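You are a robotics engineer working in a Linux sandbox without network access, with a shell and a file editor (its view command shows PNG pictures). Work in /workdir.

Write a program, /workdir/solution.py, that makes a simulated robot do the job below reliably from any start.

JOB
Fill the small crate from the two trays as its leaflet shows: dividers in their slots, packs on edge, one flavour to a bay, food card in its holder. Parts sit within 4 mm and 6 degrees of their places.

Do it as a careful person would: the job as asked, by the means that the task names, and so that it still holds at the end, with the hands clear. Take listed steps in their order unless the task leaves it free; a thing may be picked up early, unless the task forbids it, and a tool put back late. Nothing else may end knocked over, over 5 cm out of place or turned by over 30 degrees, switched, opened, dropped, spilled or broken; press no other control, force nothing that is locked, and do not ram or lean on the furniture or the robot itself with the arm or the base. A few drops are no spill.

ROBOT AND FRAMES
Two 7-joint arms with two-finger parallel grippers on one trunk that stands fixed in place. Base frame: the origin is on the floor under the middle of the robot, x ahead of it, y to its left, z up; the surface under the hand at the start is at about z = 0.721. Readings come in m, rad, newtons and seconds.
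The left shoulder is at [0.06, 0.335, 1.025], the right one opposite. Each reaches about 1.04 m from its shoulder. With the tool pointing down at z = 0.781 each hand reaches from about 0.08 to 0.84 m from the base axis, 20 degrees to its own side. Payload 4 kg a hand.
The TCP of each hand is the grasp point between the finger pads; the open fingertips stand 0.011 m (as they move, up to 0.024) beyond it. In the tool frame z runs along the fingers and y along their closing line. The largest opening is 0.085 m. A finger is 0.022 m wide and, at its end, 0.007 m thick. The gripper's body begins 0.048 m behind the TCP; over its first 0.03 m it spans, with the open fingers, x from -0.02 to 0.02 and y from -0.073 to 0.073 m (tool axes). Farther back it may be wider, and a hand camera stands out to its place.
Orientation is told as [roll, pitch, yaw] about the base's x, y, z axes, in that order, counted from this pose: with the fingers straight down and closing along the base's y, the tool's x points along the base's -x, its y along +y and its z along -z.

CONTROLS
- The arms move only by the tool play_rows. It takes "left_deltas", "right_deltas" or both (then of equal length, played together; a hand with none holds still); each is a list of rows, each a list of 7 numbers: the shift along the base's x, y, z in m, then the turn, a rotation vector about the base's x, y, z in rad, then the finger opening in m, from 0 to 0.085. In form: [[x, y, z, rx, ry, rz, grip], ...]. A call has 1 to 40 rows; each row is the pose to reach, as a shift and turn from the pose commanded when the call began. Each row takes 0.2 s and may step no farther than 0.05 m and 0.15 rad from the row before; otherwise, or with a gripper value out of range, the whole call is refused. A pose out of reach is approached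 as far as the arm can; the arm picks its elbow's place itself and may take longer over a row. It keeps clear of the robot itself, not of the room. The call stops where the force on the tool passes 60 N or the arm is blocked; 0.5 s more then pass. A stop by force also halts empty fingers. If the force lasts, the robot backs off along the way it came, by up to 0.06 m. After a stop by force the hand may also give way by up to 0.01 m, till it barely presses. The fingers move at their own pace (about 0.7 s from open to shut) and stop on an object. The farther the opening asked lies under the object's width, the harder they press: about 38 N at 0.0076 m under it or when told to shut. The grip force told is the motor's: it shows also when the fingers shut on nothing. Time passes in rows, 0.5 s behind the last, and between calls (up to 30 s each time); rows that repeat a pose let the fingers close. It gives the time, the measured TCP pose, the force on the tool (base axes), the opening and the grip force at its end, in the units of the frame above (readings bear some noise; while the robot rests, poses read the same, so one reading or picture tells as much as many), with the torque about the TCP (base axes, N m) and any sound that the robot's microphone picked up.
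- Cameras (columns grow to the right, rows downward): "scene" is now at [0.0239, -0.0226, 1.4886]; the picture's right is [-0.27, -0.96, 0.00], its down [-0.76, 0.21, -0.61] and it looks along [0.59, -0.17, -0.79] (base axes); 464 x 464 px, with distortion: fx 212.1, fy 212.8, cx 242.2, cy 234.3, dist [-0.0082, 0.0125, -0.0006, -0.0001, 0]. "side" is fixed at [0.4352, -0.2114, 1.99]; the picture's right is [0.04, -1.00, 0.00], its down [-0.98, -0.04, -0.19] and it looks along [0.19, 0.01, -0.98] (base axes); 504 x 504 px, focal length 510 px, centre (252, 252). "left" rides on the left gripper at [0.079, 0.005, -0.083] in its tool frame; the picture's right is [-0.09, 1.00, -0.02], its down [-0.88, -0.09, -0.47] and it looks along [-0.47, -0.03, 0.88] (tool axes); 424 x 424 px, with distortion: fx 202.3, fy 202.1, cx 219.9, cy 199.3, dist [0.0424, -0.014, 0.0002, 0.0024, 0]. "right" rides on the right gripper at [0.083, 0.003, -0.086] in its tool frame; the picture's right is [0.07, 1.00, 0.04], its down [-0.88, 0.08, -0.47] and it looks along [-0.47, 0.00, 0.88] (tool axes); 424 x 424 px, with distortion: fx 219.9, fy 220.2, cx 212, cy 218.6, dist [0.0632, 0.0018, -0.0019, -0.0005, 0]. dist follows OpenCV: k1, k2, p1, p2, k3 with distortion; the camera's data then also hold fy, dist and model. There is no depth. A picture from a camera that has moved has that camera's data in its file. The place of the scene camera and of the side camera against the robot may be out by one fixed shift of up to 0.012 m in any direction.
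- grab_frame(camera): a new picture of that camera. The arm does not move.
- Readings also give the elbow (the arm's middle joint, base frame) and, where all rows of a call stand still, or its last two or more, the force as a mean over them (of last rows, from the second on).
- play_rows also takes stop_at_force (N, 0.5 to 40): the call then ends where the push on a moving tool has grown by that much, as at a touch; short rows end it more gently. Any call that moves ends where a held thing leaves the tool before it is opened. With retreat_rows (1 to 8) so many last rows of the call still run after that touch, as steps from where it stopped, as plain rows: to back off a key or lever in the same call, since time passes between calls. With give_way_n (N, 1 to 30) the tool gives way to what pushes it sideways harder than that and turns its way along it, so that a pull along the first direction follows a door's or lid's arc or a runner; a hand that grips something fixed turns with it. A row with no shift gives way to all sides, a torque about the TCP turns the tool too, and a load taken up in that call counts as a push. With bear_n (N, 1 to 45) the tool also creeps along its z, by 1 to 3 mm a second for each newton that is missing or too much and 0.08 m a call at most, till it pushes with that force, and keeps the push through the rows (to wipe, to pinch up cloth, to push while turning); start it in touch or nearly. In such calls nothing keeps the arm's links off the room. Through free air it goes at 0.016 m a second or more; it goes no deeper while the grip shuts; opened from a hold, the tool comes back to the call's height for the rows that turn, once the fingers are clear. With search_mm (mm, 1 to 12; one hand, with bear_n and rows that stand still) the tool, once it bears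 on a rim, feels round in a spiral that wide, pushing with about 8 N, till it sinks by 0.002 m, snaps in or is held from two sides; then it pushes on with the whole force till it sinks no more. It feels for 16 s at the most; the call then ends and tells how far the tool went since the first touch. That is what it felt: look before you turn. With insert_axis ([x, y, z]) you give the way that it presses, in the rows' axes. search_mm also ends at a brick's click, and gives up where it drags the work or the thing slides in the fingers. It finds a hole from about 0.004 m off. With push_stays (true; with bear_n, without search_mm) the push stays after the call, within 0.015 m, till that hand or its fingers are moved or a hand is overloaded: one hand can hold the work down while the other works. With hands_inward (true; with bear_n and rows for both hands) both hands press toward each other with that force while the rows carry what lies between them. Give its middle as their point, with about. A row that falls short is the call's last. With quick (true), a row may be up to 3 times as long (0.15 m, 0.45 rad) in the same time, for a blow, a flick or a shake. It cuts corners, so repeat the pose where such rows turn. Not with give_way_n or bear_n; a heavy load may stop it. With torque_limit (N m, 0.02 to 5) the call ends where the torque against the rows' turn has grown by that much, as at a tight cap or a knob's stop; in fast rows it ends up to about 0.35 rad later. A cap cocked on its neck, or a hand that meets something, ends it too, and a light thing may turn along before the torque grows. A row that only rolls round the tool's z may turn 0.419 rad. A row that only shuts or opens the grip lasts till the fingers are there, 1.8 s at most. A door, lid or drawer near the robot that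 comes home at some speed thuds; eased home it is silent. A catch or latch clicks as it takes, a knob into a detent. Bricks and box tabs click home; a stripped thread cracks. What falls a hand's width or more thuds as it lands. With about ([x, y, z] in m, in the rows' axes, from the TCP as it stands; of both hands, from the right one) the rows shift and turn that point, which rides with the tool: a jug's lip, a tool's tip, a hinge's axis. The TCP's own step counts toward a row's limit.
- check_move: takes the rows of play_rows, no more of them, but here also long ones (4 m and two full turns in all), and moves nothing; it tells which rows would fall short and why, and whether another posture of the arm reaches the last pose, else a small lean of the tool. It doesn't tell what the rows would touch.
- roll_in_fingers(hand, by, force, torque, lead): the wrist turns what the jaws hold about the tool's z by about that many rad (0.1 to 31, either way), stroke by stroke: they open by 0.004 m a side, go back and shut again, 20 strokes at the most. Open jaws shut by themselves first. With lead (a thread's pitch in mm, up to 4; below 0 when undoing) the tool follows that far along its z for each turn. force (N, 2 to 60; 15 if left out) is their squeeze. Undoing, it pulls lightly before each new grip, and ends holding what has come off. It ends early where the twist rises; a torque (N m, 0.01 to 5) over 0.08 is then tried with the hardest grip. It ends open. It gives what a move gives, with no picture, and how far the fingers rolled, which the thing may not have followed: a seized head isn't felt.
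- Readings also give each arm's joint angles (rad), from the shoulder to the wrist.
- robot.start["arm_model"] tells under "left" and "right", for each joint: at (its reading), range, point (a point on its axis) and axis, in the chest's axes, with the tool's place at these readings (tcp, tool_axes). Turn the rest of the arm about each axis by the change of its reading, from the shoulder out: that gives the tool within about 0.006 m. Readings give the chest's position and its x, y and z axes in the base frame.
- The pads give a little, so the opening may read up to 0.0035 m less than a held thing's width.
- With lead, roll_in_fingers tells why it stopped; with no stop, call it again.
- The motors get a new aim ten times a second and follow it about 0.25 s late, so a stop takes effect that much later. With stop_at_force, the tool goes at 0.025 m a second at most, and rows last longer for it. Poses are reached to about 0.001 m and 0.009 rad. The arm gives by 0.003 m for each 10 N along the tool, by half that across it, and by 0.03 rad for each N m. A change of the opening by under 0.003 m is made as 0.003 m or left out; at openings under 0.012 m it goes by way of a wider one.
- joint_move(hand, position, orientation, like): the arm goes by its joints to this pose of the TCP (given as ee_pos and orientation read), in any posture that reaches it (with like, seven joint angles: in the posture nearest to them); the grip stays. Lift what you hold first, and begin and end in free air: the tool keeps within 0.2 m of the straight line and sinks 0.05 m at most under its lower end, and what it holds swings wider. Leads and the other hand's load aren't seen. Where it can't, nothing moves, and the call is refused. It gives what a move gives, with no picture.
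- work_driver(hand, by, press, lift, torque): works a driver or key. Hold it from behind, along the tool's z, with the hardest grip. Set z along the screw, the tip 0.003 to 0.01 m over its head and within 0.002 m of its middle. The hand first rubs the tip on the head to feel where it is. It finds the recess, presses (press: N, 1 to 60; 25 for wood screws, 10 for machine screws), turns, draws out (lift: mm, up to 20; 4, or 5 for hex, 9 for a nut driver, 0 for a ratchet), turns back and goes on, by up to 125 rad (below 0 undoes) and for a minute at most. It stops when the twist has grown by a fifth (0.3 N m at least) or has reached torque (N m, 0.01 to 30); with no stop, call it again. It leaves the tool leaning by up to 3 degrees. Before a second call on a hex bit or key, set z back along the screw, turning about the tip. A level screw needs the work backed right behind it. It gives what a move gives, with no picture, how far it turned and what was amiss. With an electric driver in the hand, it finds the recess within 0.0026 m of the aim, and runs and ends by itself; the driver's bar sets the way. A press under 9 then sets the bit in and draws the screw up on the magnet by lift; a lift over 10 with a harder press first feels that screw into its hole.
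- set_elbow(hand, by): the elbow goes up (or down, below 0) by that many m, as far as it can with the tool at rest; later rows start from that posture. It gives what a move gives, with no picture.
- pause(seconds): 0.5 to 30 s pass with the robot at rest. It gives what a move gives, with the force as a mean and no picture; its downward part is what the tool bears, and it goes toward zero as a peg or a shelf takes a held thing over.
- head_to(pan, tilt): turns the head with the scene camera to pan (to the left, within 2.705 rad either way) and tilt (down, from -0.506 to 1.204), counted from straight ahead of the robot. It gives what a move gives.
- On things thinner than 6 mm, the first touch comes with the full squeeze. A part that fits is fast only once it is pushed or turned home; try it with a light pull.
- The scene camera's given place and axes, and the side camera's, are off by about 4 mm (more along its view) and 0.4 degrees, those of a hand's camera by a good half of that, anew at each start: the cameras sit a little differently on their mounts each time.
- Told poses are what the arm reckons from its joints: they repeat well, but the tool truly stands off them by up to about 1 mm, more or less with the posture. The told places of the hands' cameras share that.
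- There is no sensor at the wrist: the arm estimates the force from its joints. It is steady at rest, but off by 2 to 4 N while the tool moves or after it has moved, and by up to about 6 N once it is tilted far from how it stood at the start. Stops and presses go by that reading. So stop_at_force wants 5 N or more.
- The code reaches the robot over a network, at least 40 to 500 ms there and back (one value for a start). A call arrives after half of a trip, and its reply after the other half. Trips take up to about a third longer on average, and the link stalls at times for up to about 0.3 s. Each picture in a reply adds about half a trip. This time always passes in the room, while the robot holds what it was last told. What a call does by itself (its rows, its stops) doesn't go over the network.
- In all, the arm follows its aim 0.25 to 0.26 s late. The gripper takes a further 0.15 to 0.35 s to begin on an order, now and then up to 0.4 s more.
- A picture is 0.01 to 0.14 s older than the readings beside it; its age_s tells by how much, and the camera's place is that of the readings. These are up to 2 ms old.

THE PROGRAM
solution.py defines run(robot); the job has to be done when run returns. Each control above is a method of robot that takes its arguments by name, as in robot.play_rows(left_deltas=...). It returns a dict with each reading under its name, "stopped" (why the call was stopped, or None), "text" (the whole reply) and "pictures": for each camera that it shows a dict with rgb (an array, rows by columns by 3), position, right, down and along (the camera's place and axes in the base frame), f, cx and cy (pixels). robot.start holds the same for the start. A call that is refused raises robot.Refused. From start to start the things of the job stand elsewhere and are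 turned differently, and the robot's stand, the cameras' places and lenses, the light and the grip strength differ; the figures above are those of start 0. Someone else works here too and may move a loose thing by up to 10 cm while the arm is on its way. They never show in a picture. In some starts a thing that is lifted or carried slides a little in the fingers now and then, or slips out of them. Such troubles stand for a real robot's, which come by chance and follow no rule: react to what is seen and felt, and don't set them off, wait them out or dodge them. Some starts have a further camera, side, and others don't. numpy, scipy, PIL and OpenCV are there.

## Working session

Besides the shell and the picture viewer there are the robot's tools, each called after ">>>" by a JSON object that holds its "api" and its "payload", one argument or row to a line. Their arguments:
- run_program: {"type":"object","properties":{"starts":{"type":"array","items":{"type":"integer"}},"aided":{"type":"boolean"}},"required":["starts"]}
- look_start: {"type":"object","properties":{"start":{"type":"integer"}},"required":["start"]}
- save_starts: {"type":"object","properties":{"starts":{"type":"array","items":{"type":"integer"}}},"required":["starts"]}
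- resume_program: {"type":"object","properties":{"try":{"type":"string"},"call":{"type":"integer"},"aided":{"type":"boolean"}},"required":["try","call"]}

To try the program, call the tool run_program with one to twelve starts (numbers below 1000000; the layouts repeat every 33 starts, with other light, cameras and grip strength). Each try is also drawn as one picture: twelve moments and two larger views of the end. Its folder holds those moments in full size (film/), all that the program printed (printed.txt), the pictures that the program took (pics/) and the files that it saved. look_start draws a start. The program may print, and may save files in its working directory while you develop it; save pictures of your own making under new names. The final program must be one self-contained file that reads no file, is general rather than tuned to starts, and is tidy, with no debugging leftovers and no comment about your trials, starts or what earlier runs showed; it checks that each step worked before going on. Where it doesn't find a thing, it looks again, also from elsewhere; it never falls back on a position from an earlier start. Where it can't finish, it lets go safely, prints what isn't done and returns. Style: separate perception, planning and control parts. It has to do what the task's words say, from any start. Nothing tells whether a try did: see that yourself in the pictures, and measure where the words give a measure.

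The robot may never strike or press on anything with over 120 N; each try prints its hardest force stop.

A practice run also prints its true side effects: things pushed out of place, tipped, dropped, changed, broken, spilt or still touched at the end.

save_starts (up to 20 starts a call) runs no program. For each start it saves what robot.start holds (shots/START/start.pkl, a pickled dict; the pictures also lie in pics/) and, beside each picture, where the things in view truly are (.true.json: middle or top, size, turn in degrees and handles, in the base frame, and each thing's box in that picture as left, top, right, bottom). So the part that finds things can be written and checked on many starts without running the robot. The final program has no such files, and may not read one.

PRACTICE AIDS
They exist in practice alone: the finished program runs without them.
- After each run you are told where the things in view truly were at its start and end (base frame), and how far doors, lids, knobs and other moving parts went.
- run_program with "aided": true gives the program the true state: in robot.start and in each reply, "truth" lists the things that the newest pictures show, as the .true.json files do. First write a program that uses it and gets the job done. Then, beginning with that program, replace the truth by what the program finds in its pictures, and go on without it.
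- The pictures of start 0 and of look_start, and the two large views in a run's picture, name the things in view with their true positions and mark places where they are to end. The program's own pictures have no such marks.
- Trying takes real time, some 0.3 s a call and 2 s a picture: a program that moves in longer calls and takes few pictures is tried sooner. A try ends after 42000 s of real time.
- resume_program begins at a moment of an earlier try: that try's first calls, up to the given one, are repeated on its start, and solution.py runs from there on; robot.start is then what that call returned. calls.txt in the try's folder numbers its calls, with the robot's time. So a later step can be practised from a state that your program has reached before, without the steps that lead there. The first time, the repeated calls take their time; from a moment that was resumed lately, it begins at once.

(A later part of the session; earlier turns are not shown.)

```bash
cd /workdir && ls runs/053_start712/pics | grep png | awk -F_ '$1>285 && $1<335' | tr '\n' ' '; awk '$1>305 && $1<331' runs/053_start712/calls.txt | cut -c1-60 | tr '\n' ';'
```

```text
287_right.png 290_right.png 294_right.png 299_left.png 306_left.png 309_left.png 312_left.png 316_left.png 327_left.png 331_scene.png 333_left.png 306 777.3 s grab_frame;307 782.0 s play_rows;308 782.3 s grab_frame;309 785.2 s play_rows;310 785.4 s grab_frame;311 787.8 s play_rows;312 787.9 s grab_frame;313 798.7 s play_rows;314 798.9 s grab_frame;315 800.9 s play_rows;316 801.1 s grab_frame;317 805.7 s play_rows;318 811.4 s play_rows;319 811.6 s grab_frame;320 813.4 s play_rows;321 813.6 s grab_frame;322 818.0 s play_rows;323 818.2 s grab_frame;324 820.4 s play_rows;325 820.5 s grab_frame;326 824.9 s play_rows;327 825.0 s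 grab_frame;328 830.2 s play_rows;329 834.3 s play_rows;330 834.5 s grab_frame;
```

```bash
cd /workdir && wc -l src/* && cat mk.sh && cat src/0_head* src/5_plan*
```

```text
  137 src/0_head.py
  237 src/1_picture.py
  282 src/2_parts.py
   64 src/4_reach.py
  175 src/5_plan.py
  184 src/6_control.py
  291 src/7_survey.py
  258 src/8_job.py
 1628 total
#!/bin/sh
cd /workdir; cat src/*.py > solution.py
[ "$1" = final ] || { cat dev/spy.py; echo "_DONE=${1:-0}"; } >> solution.py
python -c "import solution" && wc -l solution.py
"""Fill the small crate as its leaflet shows: dividers, packs by flavour, food card.

Lengths are in metres and angles in radians. A pose is a 4 x 4 matrix in the base frame.
The crate's frame lies on the table under the middle of its rim, y along its length.
A part's frame lies in the middle of its top edge, x along that edge and z up.
A hand's frame lies between the shut fingertips, x toward its camera and z toward its wrist.
"""
from collections import namedtuple
from contextlib import suppress
from copy import copy
from dataclasses import dataclass, field
from functools import cache, cached_property
from heapq import heappop, heappush
from itertools import product

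import cv2
import numpy as np
from scipy.ndimage import uniform_filter1d
from scipy.optimize import least_squares, minimize
from scipy.spatial.transform import Rotation

DEG = np.pi / 180

# ======================================================================================
# The things of the job and the robot's build
# ======================================================================================

# least_lean: how far the hand has to lean for its camera to see the far end of the held part.
Shape = namedtuple("Shape", "name length thickness height rest_top grip_depth least_lean")
DIVIDER = Shape("divider", 0.197, 0.004, 0.062, 0.068, 0.015, 10 * DEG)
PACK = Shape("pack", 0.186, 0.021, 0.088, 0.092, 0.013, 0.0)
CARD = Shape("food card", 0.110, 0.002, 0.070, 0.076, 0.015, 20 * DEG)

# The bays from left to right, as the leaflet shows them with the card holder in front.
FLAVOURS = ("strawberry", "pandan", "vanilla", "chocolate", "orange")
ALLOWED_SHIFT, ALLOWED_TURN = 0.004, 6 * DEG

RIM_HEIGHT = 0.099
RIM_OUTER = (0.1125, 0.2055)
RIM_INNER = (0.1004, 0.1934)
CRATE_FLOOR = 0.004
SLOTS_Y = (0.117, 0.039, -0.039, -0.117)
BAYS_Y = (0.156, 0.078, 0.0, -0.078, -0.156)
BAY_PITCH = 0.0243
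HOLDER_X, HOLDER_TOP = -0.1165, 0.122
TRAY_RIB = 0.016

TABLE_GUESS, WORK_AHEAD = 0.72, 0.68
SHOULDERS = {"left": np.array([0.06, 0.335, 1.025]), "right": np.array([0.06, -0.335, 1.025])}
UPPER_ARM, FOREARM, HAND_LENGTH = 0.421, 0.314, 0.333
TIP_BEYOND_TCP = 0.024
FINGER_WIDTH = 0.022
WIDE_OPEN = 0.085


# ======================================================================================
# Geometry
# ======================================================================================

def pose(position=(0, 0, 0), heading=0.0, side=0.0, lean=0.0):
    """Turn by heading about z, tip by side about x, then lean the z axis back toward -x."""
    matrix = np.eye(4)
    matrix[:3, :3] = Rotation.from_euler("ZXY", [heading, side, -lean]).as_matrix()
    matrix[:3, 3] = position
    return matrix


def angles_of(matrix):
    """Heading, side and lean of a pose."""
    return Rotation.from_matrix(matrix[:3, :3]).as_euler("ZXY") * (1, 1, -1)


def heading_of(matrix):
    return np.arctan2(-matrix[0, 1], matrix[1, 1])


def shifted(matrix, shift):
    """The pose moved along the base's axes."""
    return pose(shift) @ matrix


def raised(matrix, height):
    return shifted(matrix, (0, 0, height))


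def at_height(matrix, height):
    return raised(matrix, height - matrix[2, 3])


def apply(matrix, points):
    return np.asarray(points, float) @ matrix[:3, :3].T + matrix[:3, 3]


def relative(frame, matrix):
    """The pose as seen in the given frame."""
    return np.linalg.solve(frame, matrix)


def facing(top, like):
    """The part's pose, end for end if that brings it nearer to the other."""
    return top if top[:3, 0] @ like[:3, 0] >= 0 else top @ pose(heading=np.pi)


def turn_between(first, second):
    return Rotation.from_matrix(second[:3, :3] @ first[:3, :3].T).as_rotvec()


def between(first, second, share):
    matrix = first + (second - first) * share
    turn = Rotation.from_rotvec(turn_between(first, second) * share)
    matrix[:3, :3] = turn.as_matrix() @ first[:3, :3]
    return matrix


def distance(first, second):
    return np.linalg.norm(first[:3, 3] - second[:3, 3])


def apart(first, second, gaps):
    """Whether the first pose lies off the second by more than the gaps along its x or y."""
    return (abs(relative(second, first)[:2, 3]) > gaps).any()


def wrap(angle, period=2 * np.pi):
    return (angle + period / 2) % period - period / 2


def grid(xs, ys, z=0.0):
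    """Points of a level plane as an array of len(xs) x len(ys) x 3."""
    return np.stack(np.broadcast_arrays(np.asarray(xs)[:, None], np.asarray(ys)[None], z), -1)


def span(half, step):
    count = int(round(half / step))
    return np.arange(-count, count + 1) * step


# ======================================================================================
# Planning: grasps and routes
# ======================================================================================

@dataclass(eq=False)
class Carrier:
    """The crate, a tray, or the footing of a single divider or card."""
    frame: np.ndarray
    is_tray: bool = False
    spots: list = field(default_factory=list)

    def add(self, local, shape, **contents):
        self.spots.append(Spot(self, local, shape, **contents))
        return self.spots[-1]


@dataclass(eq=False)
class Spot:
    """Somewhere for a part to stand, with the kind of part that it holds and that it wants."""
    carrier: Carrier
    local: np.ndarray
    shape: Shape
    holds: str = None
    wants: str = None
    name: str = None
    nearer: "Spot" = None

    @property
    def top(self):
        return self.carrier.frame @ self.local


# The hand leans back along the part by `lean` and takes it `ahead` of its middle.
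Hold = namedtuple("Hold", "arm lean ahead")
# For a pack that stands far off, the hand comes in tipped by `side`, tips the pack over its near
# foot by `tilt` and grips it with `twist` left between the two. `flip` turns the hand round.
Way = namedtuple("Way", "flip side tilt twist")
Stations = namedtuple("Stations", "above astride gripping drawn lifted")
Transfer = namedtuple("Transfer", "source target hold pick place cost")

CLEARANCE = 0.015
HOVER = 0.04
DRAW = TRAY_RIB + 0.009


def in_hand(shape, lean, ahead=0.0):
    """The pose of a gripped part in the hand's frame."""
    return np.linalg.inv(pose((ahead, 0, -shape.grip_depth), lean=lean))


def divider_offset(picture):
    """How far ahead of its middle to grip a divider for this camera to see past its far end."""
    step = 0.001
    edge = grid(DIVIDER.length / 2 + np.arange(-0.02, 0.008, step), [0])
    _, seen = picture.sample(apply(picture.hand @ in_hand(DIVIDER, DIVIDER.least_lean), edge))
    return step * (~seen).sum()


def stations(top, shape, hold, way, crate):
    """The hand poses for taking the part up from this pose, or for setting it down there."""
    top = top @ pose(heading=way.flip) @ pose((hold.ahead, 0, 0))
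    half = (0, 0, -shape.grip_depth / 2)
    foot = np.array([0, -np.sign(way.side) * shape.thickness / 2, -shape.height])
    tipped = top @ pose(foot, side=way.tilt) @ pose(-foot)
    astride = top @ pose(half, side=way.side) @ pose(half, lean=hold.lean)
    gripping = tipped @ pose(half, side=way.twist) @ pose(half, lean=hold.lean)
    above = shifted(astride, (top @ pose(side=way.side))[:3, 2] * (HOVER + shape.grip_depth))
    drawn = shifted(gripping, tipped[:3, 2] * DRAW)
    rise = crate[2, 3] + RIM_HEIGHT + CLEARANCE + shape.height - top[2, 3] - DRAW
    along = (top @ pose(side=way.tilt + way.twist))[:3, 2]
    return Stations(above, astride, gripping, drawn, shifted(drawn, along * rise / along[2]))


class Planner:
    """Finds the transfers that bring a part to its place, by way of free spots if need be."""

    LEANS = np.arange(0, 46, 5) * DEG

    # The most side, tilt and twist, in degrees, for setting down and for taking up.
    UPRIGHT, INTO_TRAY = (0, 0, 0), (4, 4, 0)
    HEMMED_IN, FREE_TO_TIP, STANDING_FREE = (8, 4, 2), (28, 11, 12), (22, 0, 16)

    def __init__(self, crate, divider_offsets):
        self.crate, self.divider_offsets = crate, divider_offsets
        self.way = cache(self._way)
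        self.transfer = cache(self._transfer)

    def _way(self, spot, hold, limits):
        """The cost and the least tipped way to reach the spot."""
        most_side, most_tilt, most_twist = limits
        options = []
        for flip in (0, np.pi):
            across = (spot.top @ pose(heading=flip))[:3, 1]
            unit = np.sign(across @ (spot.top[:3, 3] - SHOULDERS[hold.arm])) * DEG

            def reaches(which, *degrees):
                way = Way(flip, *(unit * np.array(degrees)))
                return all(reachable(hold.arm, hand, self.crate) for hand in
                           stations(spot.top, spot.shape, hold, way, self.crate)[which])

            grips = [(min(tip, most_tilt), max(tip - most_tilt, 0))
                     for tip in range(most_tilt + most_twist + 1)]
            grip = next((g for g in grips if reaches(slice(2, 5), sum(g), *g)), None)
            side = grip and next((side for side in range(sum(grip), most_side + 1)
                                  if reaches(slice(2), side, *grip)), None)
            if side is not None:
                options.append((0.1 * (side + grip[0]) + 0.6 * grip[1],
                                Way(flip, *(unit * np.array([side, *grip])))))
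        return min(options, default=None)

    def _transfer(self, source, target, free_to_tip):
        if source.carrier.is_tray:
            taking = self.FREE_TO_TIP if free_to_tip else self.HEMMED_IN
        else:
            taking = self.STANDING_FREE if source.shape is PACK else self.UPRIGHT
        setting = self.INTO_TRAY if target.carrier.is_tray else self.UPRIGHT
        options = []
        for arm, lean in product(SHOULDERS, self.LEANS[self.LEANS >= source.shape.least_lean]):
            hold = Hold(arm, lean, self.divider_offsets[arm] if source.shape is DIVIDER else 0.0)
            place = self.way(target, hold, setting)
            pick = place and self.way(source, hold, taking)
            if pick:
                stretch = sum(np.linalg.norm(spot.top[:3, 3] - SHOULDERS[arm])
                              for spot in (source, target))
                cost = 3 + pick[0] + 2 * place[0] + 2.5 * lean ** 2 + stretch
                options.append(Transfer(source, target, hold, pick[1], place[1], cost))
        return min(options, key=lambda option: option.cost, default=None)

    def route(self, target, stock, stands, most=5):
        """The cheapest transfers that fill the target from the stock; None if there are none.

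        Free spots of the stock may be refilled; on the stands only the wanted part may rest.
        """
        spots = stock + stands
        queue, known, order = [(0, 0, tuple(spot.holds for spot in spots), [])], set(), 0
        while queue:
            cost, _, state, route = heappop(queue)
            if route and route[-1].target is target:
                return route
            if state in known or len(route) == most:
                continue
            known.add(state)
            holds = dict(zip(spots, state))
            for source, goal in self._moves(holds, target):
                step = self.transfer(source, goal, holds.get(source.nearer) is None)
                if step:
                    after, order = {**holds, source: None, goal: holds[source]}, order + 1
                    heappush(queue, (cost + step.cost, order,
                                     tuple(after[spot] for spot in spots), route + [step]))
        return None

    @staticmethod
    def _moves(holds, target):
        """The wanted parts may go anywhere; those in their way go to free slots of a tray."""
        free = [spot for spot, kind in holds.items() if kind is None and spot.shape is PACK]
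        for source in [spot for spot, kind in holds.items() if kind == target.wants]:
            yield from ((source, goal) for goal in [target] + free * (source.shape is PACK))
            while holds.get(source.nearer) is not None:
                source = source.nearer
                yield from ((source, goal) for goal in free if goal.carrier.is_tray)


def lay_out(crate):
    """The parts' places in the leaflet's order, and the middles of the bays as stands."""
    divider_top, pack_top = CRATE_FLOOR + DIVIDER.height, CRATE_FLOOR + PACK.height
    places = [crate.add(pose((0, y, divider_top)), DIVIDER, wants=DIVIDER.name,
                        name=f"divider {number}") for number, y in enumerate(SLOTS_Y, 1)]
    places += [crate.add(pose((0, y + (2 - number) * BAY_PITCH, pack_top)), PACK, wants=flavour,
                         name=f"{flavour} pack {number}")
               for flavour, y in zip(FLAVOURS, BAYS_Y) for number in (1, 2, 3)]
    places.append(crate.add(pose((HOLDER_X, 0, HOLDER_TOP), np.pi / 2), CARD, wants=CARD.name,
                            name=CARD.name))
    return places, [crate.add(pose((0, y, pack_top)), PACK) for y in BAYS_Y]
```

```bash
cd /workdir && cat src/8_job*
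```

```text
# ======================================================================================
# Control: taking and setting down
# ======================================================================================

Openings = namedtuple("Openings", "astride gripping releasing")
OPENINGS = {DIVIDER: Openings(0.016, [0.0], 0.014), CARD: Openings(0.016, [0.0], 0.014),
            PACK: Openings(0.030, [0.01915, 0.01815, 0.01715], 0.026)}
TOUCH, FIRM_TOUCH, SAFE_SQUEEZE = 8, 10, 4
LEFT_THE_TOOL = "left the tool"
NUDGES = (0.0, 0.0013, -0.0013, 0.0026, -0.0026)


class Handler:
    """Carries out one transfer, checking each step by camera, force and finger opening."""

    def __init__(self, bench, transfer):
        self.bench, self.transfer = bench, transfer
        self.arm = bench.arms.use(transfer.hold.arm)
        self.shape, self.kind = transfer.source.shape, transfer.source.holds
        self.openings = OPENINGS[self.shape]
        self.grasp = in_hand(self.shape, transfer.hold.lean, transfer.hold.ahead)
        self.held = self.origin = None

    def carry_out(self):
        try:
            self.put(self.take())
        except Trouble:
            self.let_go()
            raise

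    def stations(self, top, way):
        return stations(top, self.shape, self.transfer.hold, way, self.bench.crate.frame)

    def over_target(self):
        """The stations at the target, given how the part sits in the fingers."""
        correction = self.grasp @ np.linalg.inv(self.held)
        return Stations(*(hand @ correction for hand in
                          self.stations(self.transfer.target.top, self.transfer.place)))

    def grips_part(self):
        least, most = 0.7 * self.shape.thickness - 0.0004, self.shape.thickness + 0.003
        return self.arm.squeeze > 1.5 and least < self.arm.width < most

    def need(self, worked, doing):
        """Raise Slip if the held part has gone, else Trouble if the move did not work."""
        if self.held is not None and (LEFT_THE_TOOL in self.arm.stopped or not self.grips_part()):
            self.held = None
            raise Slip(f"the {self.shape.name} slipped out while {doing}")
        if not worked:
            raise Trouble(f"{doing}: {self.arm.stopped}")

    def tip(self, hand):
        """Tip a pack with the open fingers; that it swings free between them is no harm."""
        for _ in range(3):
            if self.arm.move(hand, step=0.003, stop_at_force=FIRM_TOUCH):
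                return
            self.need(LEFT_THE_TOOL in self.arm.stopped, "tipping a pack")

    def grip(self):
        """Close the fingers, and afresh a little farther where the squeeze is too weak.

        A pack is soft, and fingers that stop short of the opening asked drive on with full force.
        So its openings lie just over whole millimetres, which the fingers do reach.
        """
        arm, astride = self.arm, self.arm.opening
        for opening in self.openings.gripping:
            if arm.opening != astride:
                arm.set_opening(astride)
            if arm.set_opening(opening) and arm.squeeze > SAFE_SQUEEZE:
                break
        if not self.grips_part():
            raise Trouble(f"the fingers did not close on the {self.shape.name}")

    def take(self):
        """Look at the part, grip it and lift it clear; gives the picture."""
        arm, source, way = self.arm, self.transfer.source, self.transfer.pick
        self.need(arm.travel(self.stations(source.top, way).above, self.bench.arms.height)
                  and arm.open_afresh(self.openings.astride + 0.013 * abs(way.side)),
                  "going to a part")
        picture = arm.look()
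        top = self.bench.locate(picture, source)
        if top is None or self.bench.seems_shifted(picture, top, self.shape):
            raise Trouble(f"the {self.shape.name} is not to be seen where it stood")
        self.origin = at = self.stations(top, way)
        self.need(arm.move(at.above, at.astride, step=0.005, stop_at_force=FIRM_TOUCH),
                  "reaching down")
        if way.tilt or way.side != way.twist:
            self.tip(at.gripping)
        self.grip()
        self.held = self.grasp
        self.need(arm.move(at.drawn, at.lifted, step=0.012), "lifting")
        source.holds = None
        return picture

    def sight_target(self, outlook):
        """Carry the part near its target and refit the target's carrier; gives the picture."""
        arm, bench, carrier = self.arm, self.bench, self.transfer.target.carrier
        tried = []
        for _ in range(4):
            hand = self.over_target().lifted
            if not carrier.is_tray:
                hands = sighting_poses(arm.name, hand, outlook, carrier.frame)
                hand = next((hand for hand in hands
                             if all(distance(hand, other) > 0.035 for other in tried)), hand)
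            self.need(arm.move(hand), "carrying")
            picture = arm.look()
            beyond = picture.past(self.held, self.shape)
            if carrier.is_tray:
                bench.follow_tray(beyond, carrier)
            if carrier.is_tray or bench.follow_crate(beyond):
                return picture
            tried = [] if bench.regain_crate(beyond) else tried + [hand]
        raise Trouble("the crate's rim is not to be seen")

    def measure_held(self, picture):
        """See how the part sits in the fingers. A pack keeps its pose unless it has slid."""
        top = picture.hand @ self.held
        if self.shape is PACK:
            score, seen, _ = fit_pack([picture], top, self.kind, IN_THE_FINGERS)
            if score < 0.8 * PLAINLY_SEEN:
                raise Trouble("the pack sits askew in the fingers")
            if distance(seen, top) > 0.003 or np.linalg.norm(turn_between(top, seen)) > 2 * DEG:
                self.held = relative(picture.hand, seen)
        else:
            shifts = span(0.022, 0.00025)
            shift = shifts[strip_end_costs(picture, top, self.shape, shifts).argmin()]
            past_end = apply(top, [(self.shape.length / 2 + shift + 0.002, 0, 0)])
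            if abs(shift) > 0.016 or not picture.sample(past_end)[1].all():
                raise Trouble(f"the {self.shape.name} is gripped far off its middle")
            self.held = self.held @ pose((shift, 0, 0))

    def thread_divider(self):
        """Bring the divider's foot under the rim askew, where its ends have room, and square it."""
        arm, target = self.arm, self.transfer.target

        def hand(foot_height, skew):
            top = raised(target.top, foot_height - CRATE_FLOOR)
            return top @ pose(heading=self.transfer.place.flip + skew) @ np.linalg.inv(self.held)

        over, under = RIM_HEIGHT + CLEARANCE, RIM_HEIGHT - 0.009
        skew = min((18 * DEG, -18 * DEG), key=lambda skew: np.linalg.norm(
            wrist_of(hand(over, skew)) - SHOULDERS[arm.name]))
        self.need(arm.move(hand(over, skew)), "carrying")
        self.need(arm.move(hand(under, skew), hand(under, 0), step=0.01, stop_at_force=TOUCH),
                  "bringing a divider in")

    def release_height(self):
        """How far over its rest a pack is let go, so that the fingers clear what stands by."""
        target = self.transfer.target
        if target.wants not in FLAVOURS:
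            return 0.002 if self.shape is PACK else 0.0
        by_wall = abs(target.local[1, 3]) > RIM_INNER[1] - BAY_PITCH
        lean = self.transfer.hold.lean
        corner = FINGER_WIDTH / 2 * np.sin(lean) - np.linalg.inv(self.held)[2, 3]
        return corner + 0.002 + by_wall * (RIM_HEIGHT - target.local[2, 3])

    def lower(self, down):
        """Lower the part to its seat; where it lands on an edge, try a little to either side."""
        arm, seat = self.arm, down @ self.held
        slack = 0.007 if self.shape is PACK else self.shape.grip_depth
        for nudge in NUDGES:
            down = seat @ pose((0, nudge, 0)) @ np.linalg.inv(self.held)
            if nudge:
                clear = raised(arm.hand, 0.007)
                self.need(arm.move(clear, at_height(down, clear[2, 3]), step=0.005), "lowering")
            arm.move(down, step=0.005, stop_at_force=TOUCH)
            self.need(arm.stopped != arm.SHORT, "lowering")
            if self.shape is PACK:
                self.measure_held(arm.look())
            if (arm.hand @ self.held - seat)[2, 3] < slack:
                return
        raise Trouble(f"the {self.shape.name} does not go down into its seat")

    def put(self, outlook):
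        """Set the held part into the target and see that it stands there."""
        arm, bench, target = self.arm, self.bench, self.transfer.target
        self.measure_held(self.sight_target(outlook.past(self.held, self.shape)))
        if self.shape is DIVIDER:
            self.thread_divider()
        else:
            self.need(arm.move(self.over_target().lifted), "carrying")
        self.lower(raised(self.over_target().gripping, self.release_height()))
        arm.set_opening(self.openings.releasing if target.wants else self.openings.astride)
        target.holds, self.held = self.kind, None
        self.need(arm.withdraw(target.top[2, 3] + HOVER + 0.02), "drawing the hand back")
        picture = arm.look()
        if not (bench.inspect(target, [picture]) if target.wants
                else bench.locate(picture, target) is not None):
            target.holds = None
            raise Trouble(f"the {self.shape.name} is not to be seen where it was set down")

    def let_go(self):
        """Set a held part back where it came from, then open the fingers and draw them clear."""
        arm, at = self.arm, self.origin
        if self.held is not None:
            high = raised(at.lifted, 0.03)
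            arm.withdraw(high[2, 3])
            arm.move(high if reachable(arm.name, high) else at.lifted)
            arm.move(at.lifted, at.drawn, at.gripping, step=0.005, stop_at_force=FIRM_TOUCH)
        arm.set_opening(max(arm.opening, self.openings.astride))
        arm.withdraw(self.bench.arms.height)


# ======================================================================================
# The job
# ======================================================================================

ATTEMPTS = 6


def fill(bench, place):
    """Plan and carry out the transfers that fill a place, with a stray part if there is one."""
    stands = bench.stands[FLAVOURS.index(place.wants) + 1:] if place.shape is PACK else []
    stock = bench.stock
    if any(stray.holds == place.wants for stray in bench.strays):
        stock = [spot for spot in stock if spot.holds != place.wants or spot in bench.strays]
    route = Planner(bench.crate.frame, bench.divider_offsets).route(place, stock, stands)
    if route is None:
        raise Trouble("no such part is seen within reach")
    for transfer in route:
        Handler(bench, transfer).carry_out()


def fill_crate(bench):
    """Fill the places in the leaflet's order, looking everything over anew after trouble."""
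    bench.survey()
    for place in bench.places:
        for _ in range(ATTEMPTS):
            try:
                if not place.holds:
                    fill(bench, place)
            except Trouble as trouble:
                print(f"{place.name}: {trouble}")
                if not (isinstance(trouble, Slip) and bench.knows_every_part()):
                    bench.survey(doubtful=place)
        if not place.holds:
            raise Trouble(f"{place.name} could not be placed")


def look_over(bench):
    """See that the card and the packs still sit right; the packs now hide the dividers."""
    pictures = []
    for place in reversed(bench.places):
        if place.holds and place.shape is not DIVIDER and not bench.inspect(place, pictures):
            place.holds = None


def run(robot):
    arms = Arms(robot)
    bench = Bench(robot, arms)
    try:
        fill_crate(bench)
        look_over(bench)
    except (Trouble, robot.Refused) as trouble:
        print(f"Stopped: {trouble}")
    arms.park()
    undone = [place.name for place in bench.places if not place.holds]
    print(f"Not in place: {', '.join(undone)}." if undone else "The crate is filled.")
```

```bash
cd /workdir && cat src/6_control* src/7_survey*
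```

```text
# ======================================================================================
# Control
# ======================================================================================

class Trouble(Exception):
    """A step did not work; the message says what was seen or felt."""


class Slip(Trouble):
    """The held part has left the fingers."""


class Arm:
    """One arm with its gripper and camera, moved by hand poses."""

    TOOL = pose((0, 0, TIP_BEYOND_TCP)) @ np.diag([1.0, -1, -1, 1])
    DOWN = np.diag([-1.0, 1, -1])
    PLAIN_POSTURE = [0.0, 0.4, 0.0, 1.5, 0.0, 1.4, 0.0]
    SHORT = "out of reach"

    def __init__(self, robot, name):
        self.robot, self.name = robot, name
        self.reply, self.stopped = robot.start, ""
        self.opening = min(self.width, WIDE_OPEN)
        self.mount, self.white = np.zeros(6), np.ones(3)
        self._take_bearings()

    def _take_bearings(self):
        """Take the measured pose for the commanded one, and the heading from the wrist's joint."""
        self.aim, self.free_moves = self.hand, 1
        model = self.robot.start["arm_model"][self.name]
        by_joint = -np.sign(np.dot(model["axis"][6], model["tool_axes"][2])) * self.joints[6]
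        self.heading = by_joint + wrap(heading_of(self.hand) - by_joint)

    @property
    def joints(self):
        return self.reply[f"{self.name}_joint angles"]

    @property
    def width(self):
        return self.reply[f"{self.name}_gripper_width"]

    @property
    def squeeze(self):
        return self.reply[f"{self.name}_grasp_force"]

    @property
    def hand(self):
        """The measured hand pose."""
        tool = pose(self.reply[f"{self.name}_ee_pos"])
        turn = Rotation.from_euler("xyz", self.reply[f"{self.name}_orientation"])
        tool[:3, :3] = turn.as_matrix() @ self.DOWN
        return tool @ np.linalg.inv(self.TOOL)

    def look(self):
        data = self.robot.grab_frame(camera=self.name)["pictures"][self.name]
        return Picture(data, self.hand, self.width, self.mount, self.white)

    def _path(self, start, heading, target, step):
        """Poses on the way: the wrist goes straight, so it stays within reach."""
        first = np.r_[heading, angles_of(start)[1:]]
        last = angles_of(target)
        sweep = np.linalg.norm(last - first)
        length = distance(start, target) + 0.05 * sweep
        count = int(np.ceil(max(length / step, sweep / (3 * step), 1)))
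        shares = np.arange(1, count + 1) / count
        if step > 0.012:
            speeds = np.r_[0.4, np.ones(count), 0.4]
            shares = np.cumsum(speeds) / speeds.sum()
        path = []
        for share in shares:
            wrist = wrist_of(start) + (wrist_of(target) - wrist_of(start)) * share
            hand = pose(wrist, *(first + (last - first) * share)) @ pose((0, 0, -HAND_LENGTH))
            hand[2, 3] = start[2, 3] + (target[2, 3] - start[2, 3]) * share
            path.append(hand)
        return path

    def _aim_after_stop(self, path):
        """The commanded pose: on the path where the robot says so, else where the hand is."""
        hand = self.hand
        if "on the row's line" not in self.stopped:
            return hand
        return min((between(first, second, share) for first, second in zip(path, path[1:])
                    for share in np.linspace(0, 1, 21)),
                   key=lambda aim: np.hypot(distance(aim, hand),
                                            0.05 * np.linalg.norm(turn_between(aim, hand))))

    def _mend_aim(self):
        """After a stop the commanded pose is only roughly known; each free move tells it better."""
        self.free_moves += 1
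        self.aim = between(self.aim, self.hand, max(1 / self.free_moves, 0.1))

    def _play(self, path, **options):
        """Play the poses; False where the hand was stopped or fell short."""
        for first in range(0, len(path), 40):
            chunk, start = path[first:first + 40], self.aim
            rows = [[*map(float, (hand @ self.TOOL - start @ self.TOOL)[:3, 3]),
                     *map(float, turn_between(start, hand)), float(self.opening)]
                    for hand in chunk]
            try:
                self.reply = self.robot.play_rows(**{f"{self.name}_deltas": rows}, **options)
            except self.robot.Refused as refusal:
                self.stopped = f"refused: {refusal}"
                return False
            self.stopped = self.reply["stopped"] or (
                self.SHORT if self.SHORT in self.reply["text"] else "")
            self.aim = self._aim_after_stop([start] + chunk) if self.stopped else chunk[-1]
            for hand in chunk + [self.aim]:
                self.heading += wrap(heading_of(hand) - self.heading)
            if self.stopped:
                self.free_moves = 0
                return False
        return True

    def move(self, *targets, opening=None, step=0.036, **options):
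        """Go through the hand poses; False where the hand did not get to the last one."""
        if opening is not None:
            self.opening = opening
        path, start, heading = [], self.aim, self.heading
        for target in targets:
            path += self._path(start, heading, target, step)
            start, heading = target, heading_of(target)
        arrived = self._play(path + path[-1:], **options)
        if arrived and not options:
            self._mend_aim()
        return arrived

    def set_opening(self, opening):
        self.opening = opening
        return self._play([self.aim] * 5)

    def open_afresh(self, opening):
        """Open from shut: the fingers move by whole millimetres from where they last stopped."""
        return self.set_opening(0.0) and self.set_opening(opening)

    def travel(self, target, height, opening=None):
        """Go to the pose, crossing over at this height at least."""
        corners = [at_height(hand, height) for hand in (self.aim, target)
                   if hand[2, 3] < height - 0.004]
        return self.move(*corners, target, opening=opening)

    def withdraw(self, height):
        """Rise to this height in the plane of the finger pads."""
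        hand = self.aim
        up = np.array([0, 0, 1]) - hand[:3, 1] * hand[2, 1]
        return self.move(shifted(hand, up / up[2] * max(height - hand[2, 3], 0)), step=0.012)

    def park(self, height):
        """Go to the parking pose, and there unwind the shoulder if it has swung far round."""
        home = parking_pose(self.name)
        if distance(self.hand, home) > 0.01:
            self.travel(home, height)
        if self.stopped in ("", self.SHORT) and (abs(self.joints[0]) > 1.6 or self.joints[1] < 0):
            self.withdraw(home[2, 3])
            tool = home @ self.TOOL
            turn = Rotation.from_matrix(tool[:3, :3] @ self.DOWN).as_euler("xyz")
            with suppress(self.robot.Refused):
                self.reply = self.robot.joint_move(
                    hand=self.name, position=tool[:3, 3].tolist(), orientation=turn.tolist(),
                    like=self.PLAIN_POSTURE)
                self._take_bearings()


class Arms:
    """Both arms; one works while the other waits out of the way."""

    def __init__(self, robot):
        self.arms = {name: Arm(robot, name) for name in SHOULDERS}
        self.height = TABLE_GUESS + 0.16
        self.working = None

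    def working_first(self):
        return sorted(self.arms, key=lambda name: name != self.working)

    def use(self, name):
        self.park(*(other for other in self.arms if other != name))
        self.working = name
        return self.arms[name]

    def park(self, *names):
        for name in names or self.arms:
            self.arms[name].park(self.height)


# ======================================================================================
# Keeping track of the work
# ======================================================================================

# Views for the left arm, mirrored for the right: the x and y aimed at in the crate's frame, the
# heading, the height of the fingertips over the rim and the lean, with angles in degrees.
CRATE_VIEWS = ((0, 0.03, 0, 0.16, 0), (0, 0.10, 0, 0.10, 25), (0, 0.10, 55, 0.08, 0),
               (0, 0.10, -45, 0.09, 0), (0, 0.08, -90, 0.14, 20), (0, 0.12, -90, 0.10, -10))
RACK_VIEWS = ((-0.125, 0.04, -90, 0.09, 0), (-0.255, 0.04, -90, 0.09, 0), (-0.19, 0.06, 0, 0.11, 0))
TRAY_VIEWS = ((-0.10, 0.36, -90, 0.17, 0), (0.02, 0.37, -90, 0.15, 0))
SIDES = {"left": 1, "right": -1}

# Each further look for a thing is taken from other places and searches farther round.
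Look = namedtuple("Look", "shift reach turn levels")
LOOKS = (Look((0, 0, 0), 0.0, 0.0, (0, TRAY_RIB)),
         Look((0.04, 0.06, 0.02), 0.10, 16 * DEG, (0, TRAY_RIB)),
         Look((-0.05, -0.06, 0.02), 0.10, 16 * DEG, (0, TRAY_RIB, 0.008, -0.008)))


def restock(known, packs):
    """A tray with these packs, which keeps the free slots of the known one."""
    slots = [pack.top for pack in packs]
    if known and packs:
        def misfit(motion):
            agreed = sum(distance(motion @ spot.top, pack.top) < 0.012 for spot, pack
                         in product(known.spots, packs) if spot.holds == pack.flavour)
            return distance(motion @ known.frame, known.frame) - agreed

        motion = min((rigid_fit([spot.top], slots[:1]) for spot in known.spots), key=misfit)
        slots += [motion @ spot.top for spot in known.spots
                  if all(distance(motion @ spot.top, pack.top) > 0.025 for pack in packs)]
    elif known:
        slots = [spot.top for spot in known.spots]
    order = sorted(range(len(slots)), key=lambda index: slots[index][0, 3])
    tray = Carrier(slots[order[len(order) // 2]], is_tray=True)
    for index in order:
        tray.add(relative(tray.frame, slots[index]), PACK,
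                 holds=packs[index].flavour if index < len(packs) else None,
                 nearer=tray.spots[-1] if tray.spots else None)
    return tray


def alone(top, shape, kind):
    """The spot of a part that stands by itself."""
    return Carrier(top).add(np.eye(4), shape, holds=kind)


def misplacement(top, place):
    """How far a part stands off its place, as a share of what the job allows."""
    turn = np.linalg.norm(turn_between(facing(top, place.top), place.top))
    return max(distance(top, place.top) / ALLOWED_SHIFT, turn / ALLOWED_TURN)


class Bench:
    """Where the crate and the parts are, kept up to date by the cameras."""

    def __init__(self, robot, arms):
        self.robot, self.arms = robot, arms
        self.crate = Carrier(pose((WORK_AHEAD, 0, TABLE_GUESS)))
        self.places, self.stands = lay_out(self.crate)
        self.trays, self.racked, self.strays, self.doubted = {}, [], [], []
        self.layout, self.divider_offsets = None, {}

    @property
    def stock(self):
        """The trays' slots, full or free, and the parts that stand by themselves."""
        return ([spot for tray in self.trays.values() for spot in tray.spots]
                + [spot for spot in self.racked + self.strays if spot.holds])

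    def knows_every_part(self):
        spots = self.places + self.stands + self.stock
        return sum(spot.holds is not None for spot in spots) == len(self.places)

    def wanted(self, shape):
        """The kinds of the parts of this shape that the crate's places still want."""
        return [place.wants for place in self.places if place.shape is shape and not place.holds]

    def views(self, name, table, frame):
        """Pictures by one hand from those views of the table that it reaches."""
        side, pictures = SIDES[name], []
        for x, y, heading, standoff, lean in table:
            hand = view_pose(name, apply(frame, (x, y * side, RIM_HEIGHT)),
                             heading_of(frame) + heading * side * DEG, standoff, lean * DEG, frame)
            if hand is not None:
                arm = self.arms.use(name)
                arm.travel(hand, self.arms.height, WIDE_OPEN)
                pictures.append(arm.look())
        return pictures

    def survey(self, doubtful=None):
        """Look at everything, and see whether the doubtful place has got its part."""
        pictures = self.find_crate()
        if doubtful:
            doubtful.holds = doubtful.wants if self.inspect(doubtful, pictures[-1:]) else None
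        self.strays = [alone(top, DIVIDER, DIVIDER.name) for top in self.stray_dividers(pictures)]
        count = len(self.wanted(DIVIDER) + self.wanted(CARD)) - len(self.strays)
        self.racked = self.seek(RACK_VIEWS, self.racked_parts, count)
        packs = self.stray_packs(pictures)
        count = len(self.wanted(PACK)) - len(packs)
        self.take_in_packs(packs + self.seek(TRAY_VIEWS, self.tray_packs, count))

    def spot_crate(self):
        """The crate's rough pose from the head, which turns if it does not see it."""
        guess = pose((WORK_AHEAD, 0, self.crate.frame[2, 3]))
        for head in (None, (0.0, 0.9), (0.5, 0.9), (-0.5, 0.9)):
            if head:
                self.robot.head_to(pan=head[0], tilt=head[1])
            scene = [Picture(self.robot.grab_frame(camera="scene")["pictures"]["scene"])]
            crate, _ = search_crate(scene, guess, (0.25, 0.42), 40 * DEG, 0.016)
            crate, score = search_crate(scene, crate, (0.03, 0.03), 6 * DEG, 0.004)
            if score > 0.45:
                return crate
        raise Trouble("the small crate is not to be seen")

    def find_crate(self):
        """Fit the crate and calibrate the hands' cameras on its rim; gives the pictures."""
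        for look, enough in zip(LOOKS, (0.75, 0.65, 0.5)):
            self.arms.park()
            crate = self.spot_crate()
            groups = [self.views(name, CRATE_VIEWS, shifted(crate, look.shift)) for name in SIDES]
            pictures = sum(groups, [])
            if not all(groups):
                continue
            crate, _ = search_crate(pictures, crate, (0.04, 0.032), 4 * DEG, 0.004,
                                    span(0.02, 0.004))
            crate, mounts, share = RIM.calibrate(groups, crate)
            if share > enough:
                break
        else:
            raise Trouble("the hands' cameras do not show the crate's rim")
        self.crate.frame = crate
        self.layout = crate if self.layout is None else at_height(self.layout, crate[2, 3])
        self.arms.height = crate[2, 3] + RIM_HEIGHT + 0.04
        for arm, mount, group in zip(self.arms.arms.values(), mounts, groups):
            arm.mount, arm.white = mount, white_of(group)
            self.divider_offsets[arm.name] = divider_offset(group[0])
            for picture in group:
                picture.white = arm.white
        return pictures

    def seek(self, table, find, count):
        """What a finder sees from the table's views, looking again while it is short of count."""
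        found = []
        for look in LOOKS:
            if len(found) < count:
                pictures = {name: self.views(name, table, shifted(self.layout, look.shift))
                            for name in self.arms.working_first()}
                found = max(found, find(pictures, look), key=len)
        return found

    def over_crate(self, top):
        return not apart(top, self.crate.frame, RIM_OUTER)

    def is_placed(self, top, shape):
        return any(distance(top, place.top) < 0.012 for place in self.places
                   if place.holds and place.shape is shape)

    def stray_dividers(self, pictures):
        """Poses of the dividers that two pictures show in the crate but not in their slots."""
        if not self.wanted(DIVIDER):
            return []
        level = raised(self.crate.frame, CRATE_FLOOR + DIVIDER.height)
        found = [pair for picture in pictures
                 if abs(heading_of(relative(level, picture.hand))) < 20 * DEG
                 for pair in find_dividers_across(picture, level)]
        return [top for _, top in keep_best(found, DIVIDER_GAPS) if not self.is_placed(top, DIVIDER)
                and sum(distance(top, other) < 0.005 for _, other in found) > 1]

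    def stray_packs(self, pictures):
        """The packs that stand in the crate but not in their places, each paired with no tray."""
        level = raised(self.crate.frame, CRATE_FLOOR + PACK.height)
        return [(fit_pack(pictures, top, flavour, ON_THE_LEVEL), None) for _, top, flavour
                in find_packs(pictures, level, (0.03, RIM_INNER[1] - 0.008), 10 * DEG)
                if not self.is_placed(top, PACK)]

    def racked_parts(self, pictures, look):
        """The spots of the card and the dividers that wait in front of the crate."""
        spots = []
        for shape in filter(self.wanted, (CARD, DIVIDER)):
            level = self.layout @ pose((-0.195, 0, shape.rest_top), np.pi / 2)
            found = find_thin_parts(sum(pictures.values(), []), level,
                                    np.add((0.16, 0.07), look.reach), 9 * DEG + look.turn, shape)
            least = 0.38 if shape is CARD else 0.27
            tops = [top for score, top in found if score > least and not self.over_crate(top)
                    and all(apart(top, spot.top, (0.1, 0.006)) for spot in spots)]
            spots += [alone(top, shape, shape.name) for top in tops[:len(self.wanted(shape))]]
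        return spots

    def tray_packs(self, pictures, look):
        """The packs beside the crate, each with its tray; one too high or too low is in none."""
        packs = []
        for name, side in SIDES.items():
            level = self.layout @ pose((-0.06, 0.36 * side, PACK.rest_top), np.pi / 2)
            found = [pack for height in look.levels for pack in find_packs(
                pictures[name], raised(level, height), np.add((0.11, 0.22), look.reach),
                16 * DEG + look.turn) if not self.over_crate(pack.top)]
            for _, top, flavour in keep_best(found, PACK_GAPS):
                if abs((top - level)[2, 3]) > 0.001:
                    top = fit_pack(pictures[name], top, flavour, AT_ANY_HEIGHT).top
                tray = name if abs((top - level)[2, 3]) < 0.005 else None
                if tray:
                    top = at_height(top, level[2, 3])
                packs.append((fit_pack(pictures[name], top, flavour, ON_THE_LEVEL), tray))
        return packs

    def take_in_packs(self, packs):
        """Note the (pack, tray) pairs; of more than the crate wants, the most plainly seen."""
        wanted, kept = self.wanted(PACK), {tray: [] for tray in (None, *SIDES)}
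        for pack, tray in sorted(packs, key=lambda pair: -pair[0].score):
            if pack.flavour in wanted:
                wanted.remove(pack.flavour)
                kept[tray].append(pack)
        self.strays += [alone(pack.top, PACK, pack.flavour) for pack in kept[None]]
        self.trays = {name: restock(self.trays.get(name), kept[name])
                      for name in SIDES if kept[name] or name in self.trays}

    def follow_crate(self, picture, guess=None):
        """Refit the crate to a hand's picture; False unless it shows a long and a short side."""
        guess = self.crate.frame if guess is None else guess
        for windows in ((2, 2), (6, 3, 2)):
            crate = RIM.fit(picture, guess, windows)
            if (RIM.support(picture, crate) >= (30, 22)).all():
                self.crate.frame = crate
                return True
        return False

    def regain_crate(self, picture):
        """Find the crate in a hand's picture after it has been moved."""
        crate, _ = search_crate([picture], self.crate.frame, (0.12, 0.12), 24 * DEG, 0.008)
        crate, _ = search_crate([picture], crate, (0.012, 0.012), 3 * DEG, 0.003)
        return self.follow_crate(picture, crate)

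    @staticmethod
    def follow_tray(picture, tray):
        """Refit a tray to the packs in a hand's picture, and give those packs' own poses."""
        seen = {}
        for _, top, flavour in find_packs([picture], tray.frame, (0.025, 0.19), 4 * DEG):
            for spot in tray.spots:
                if spot.holds == flavour and abs(relative(spot.top, top)[1, 3]) < 0.016:
                    top = fit_pack([picture], top, flavour, ON_THE_LEVEL).top
                    seen[spot] = facing(top, spot.top)
        if seen:
            tray.frame = rigid_fit([spot.top for spot in seen], seen.values()) @ tray.frame
        return seen

    def locate(self, picture, spot):
        """The pose of the part at this spot, or None where the picture does not show it."""
        if spot.carrier.is_tray:
            return self.follow_tray(picture, spot.carrier).get(spot)
        if spot.shape is not PACK:
            found = find_strips([picture], spot.top, (0, 0.007), 2.4 * DEG, spot.shape,
                                0.4 if spot.wants else 0.25)
            return found[0][1] if found else None
        for _, top, flavour in find_packs([picture], spot.top, (0.012, 0.011), 4 * DEG):
            if flavour == (spot.holds or spot.wants):
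                return fit_pack([picture], top, flavour, ON_THE_LEVEL).top
        return None

    def seems_shifted(self, picture, top, shape):
        """Whether a thin part seems moved along its length; not if it was found there anew."""
        if (shape is PACK or strip_ends_there(picture, top, shape)
                or any(distance(top, other) < 0.006 for other in self.doubted)):
            return False
        self.doubted.append(top)
        return True

    def sightings(self, place, pictures):
        """The last of the pictures, then new ones of a place in the crate, which join them."""
        yield from pictures[-1:]
        x, y = place.local[:2, 3]
        along = -np.degrees(heading_of(place.local))
        for name in sorted(SIDES, key=lambda name: -SIDES[name] * place.top[1, 3]):
            for aside, lean in ((0.0, 0), (-0.02, 20)):
                view = (x, y * SIDES[name] + aside, along, 0.07, lean)
                for picture in self.views(name, [view], self.crate.frame):
                    pictures.append(picture)
                    yield picture

    def inspect(self, place, pictures):
        """Whether the right part sits in this place; in doubt it is seen from several sides."""
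        shares = []
        for picture in self.sightings(place, pictures):
            self.follow_crate(picture)
            top = self.locate(picture, place)
            if top is not None:
                shares.append(misplacement(top, place))
                if np.median(shares) < 0.75:
                    break
        return bool(shares) and np.median(shares) < 1
```

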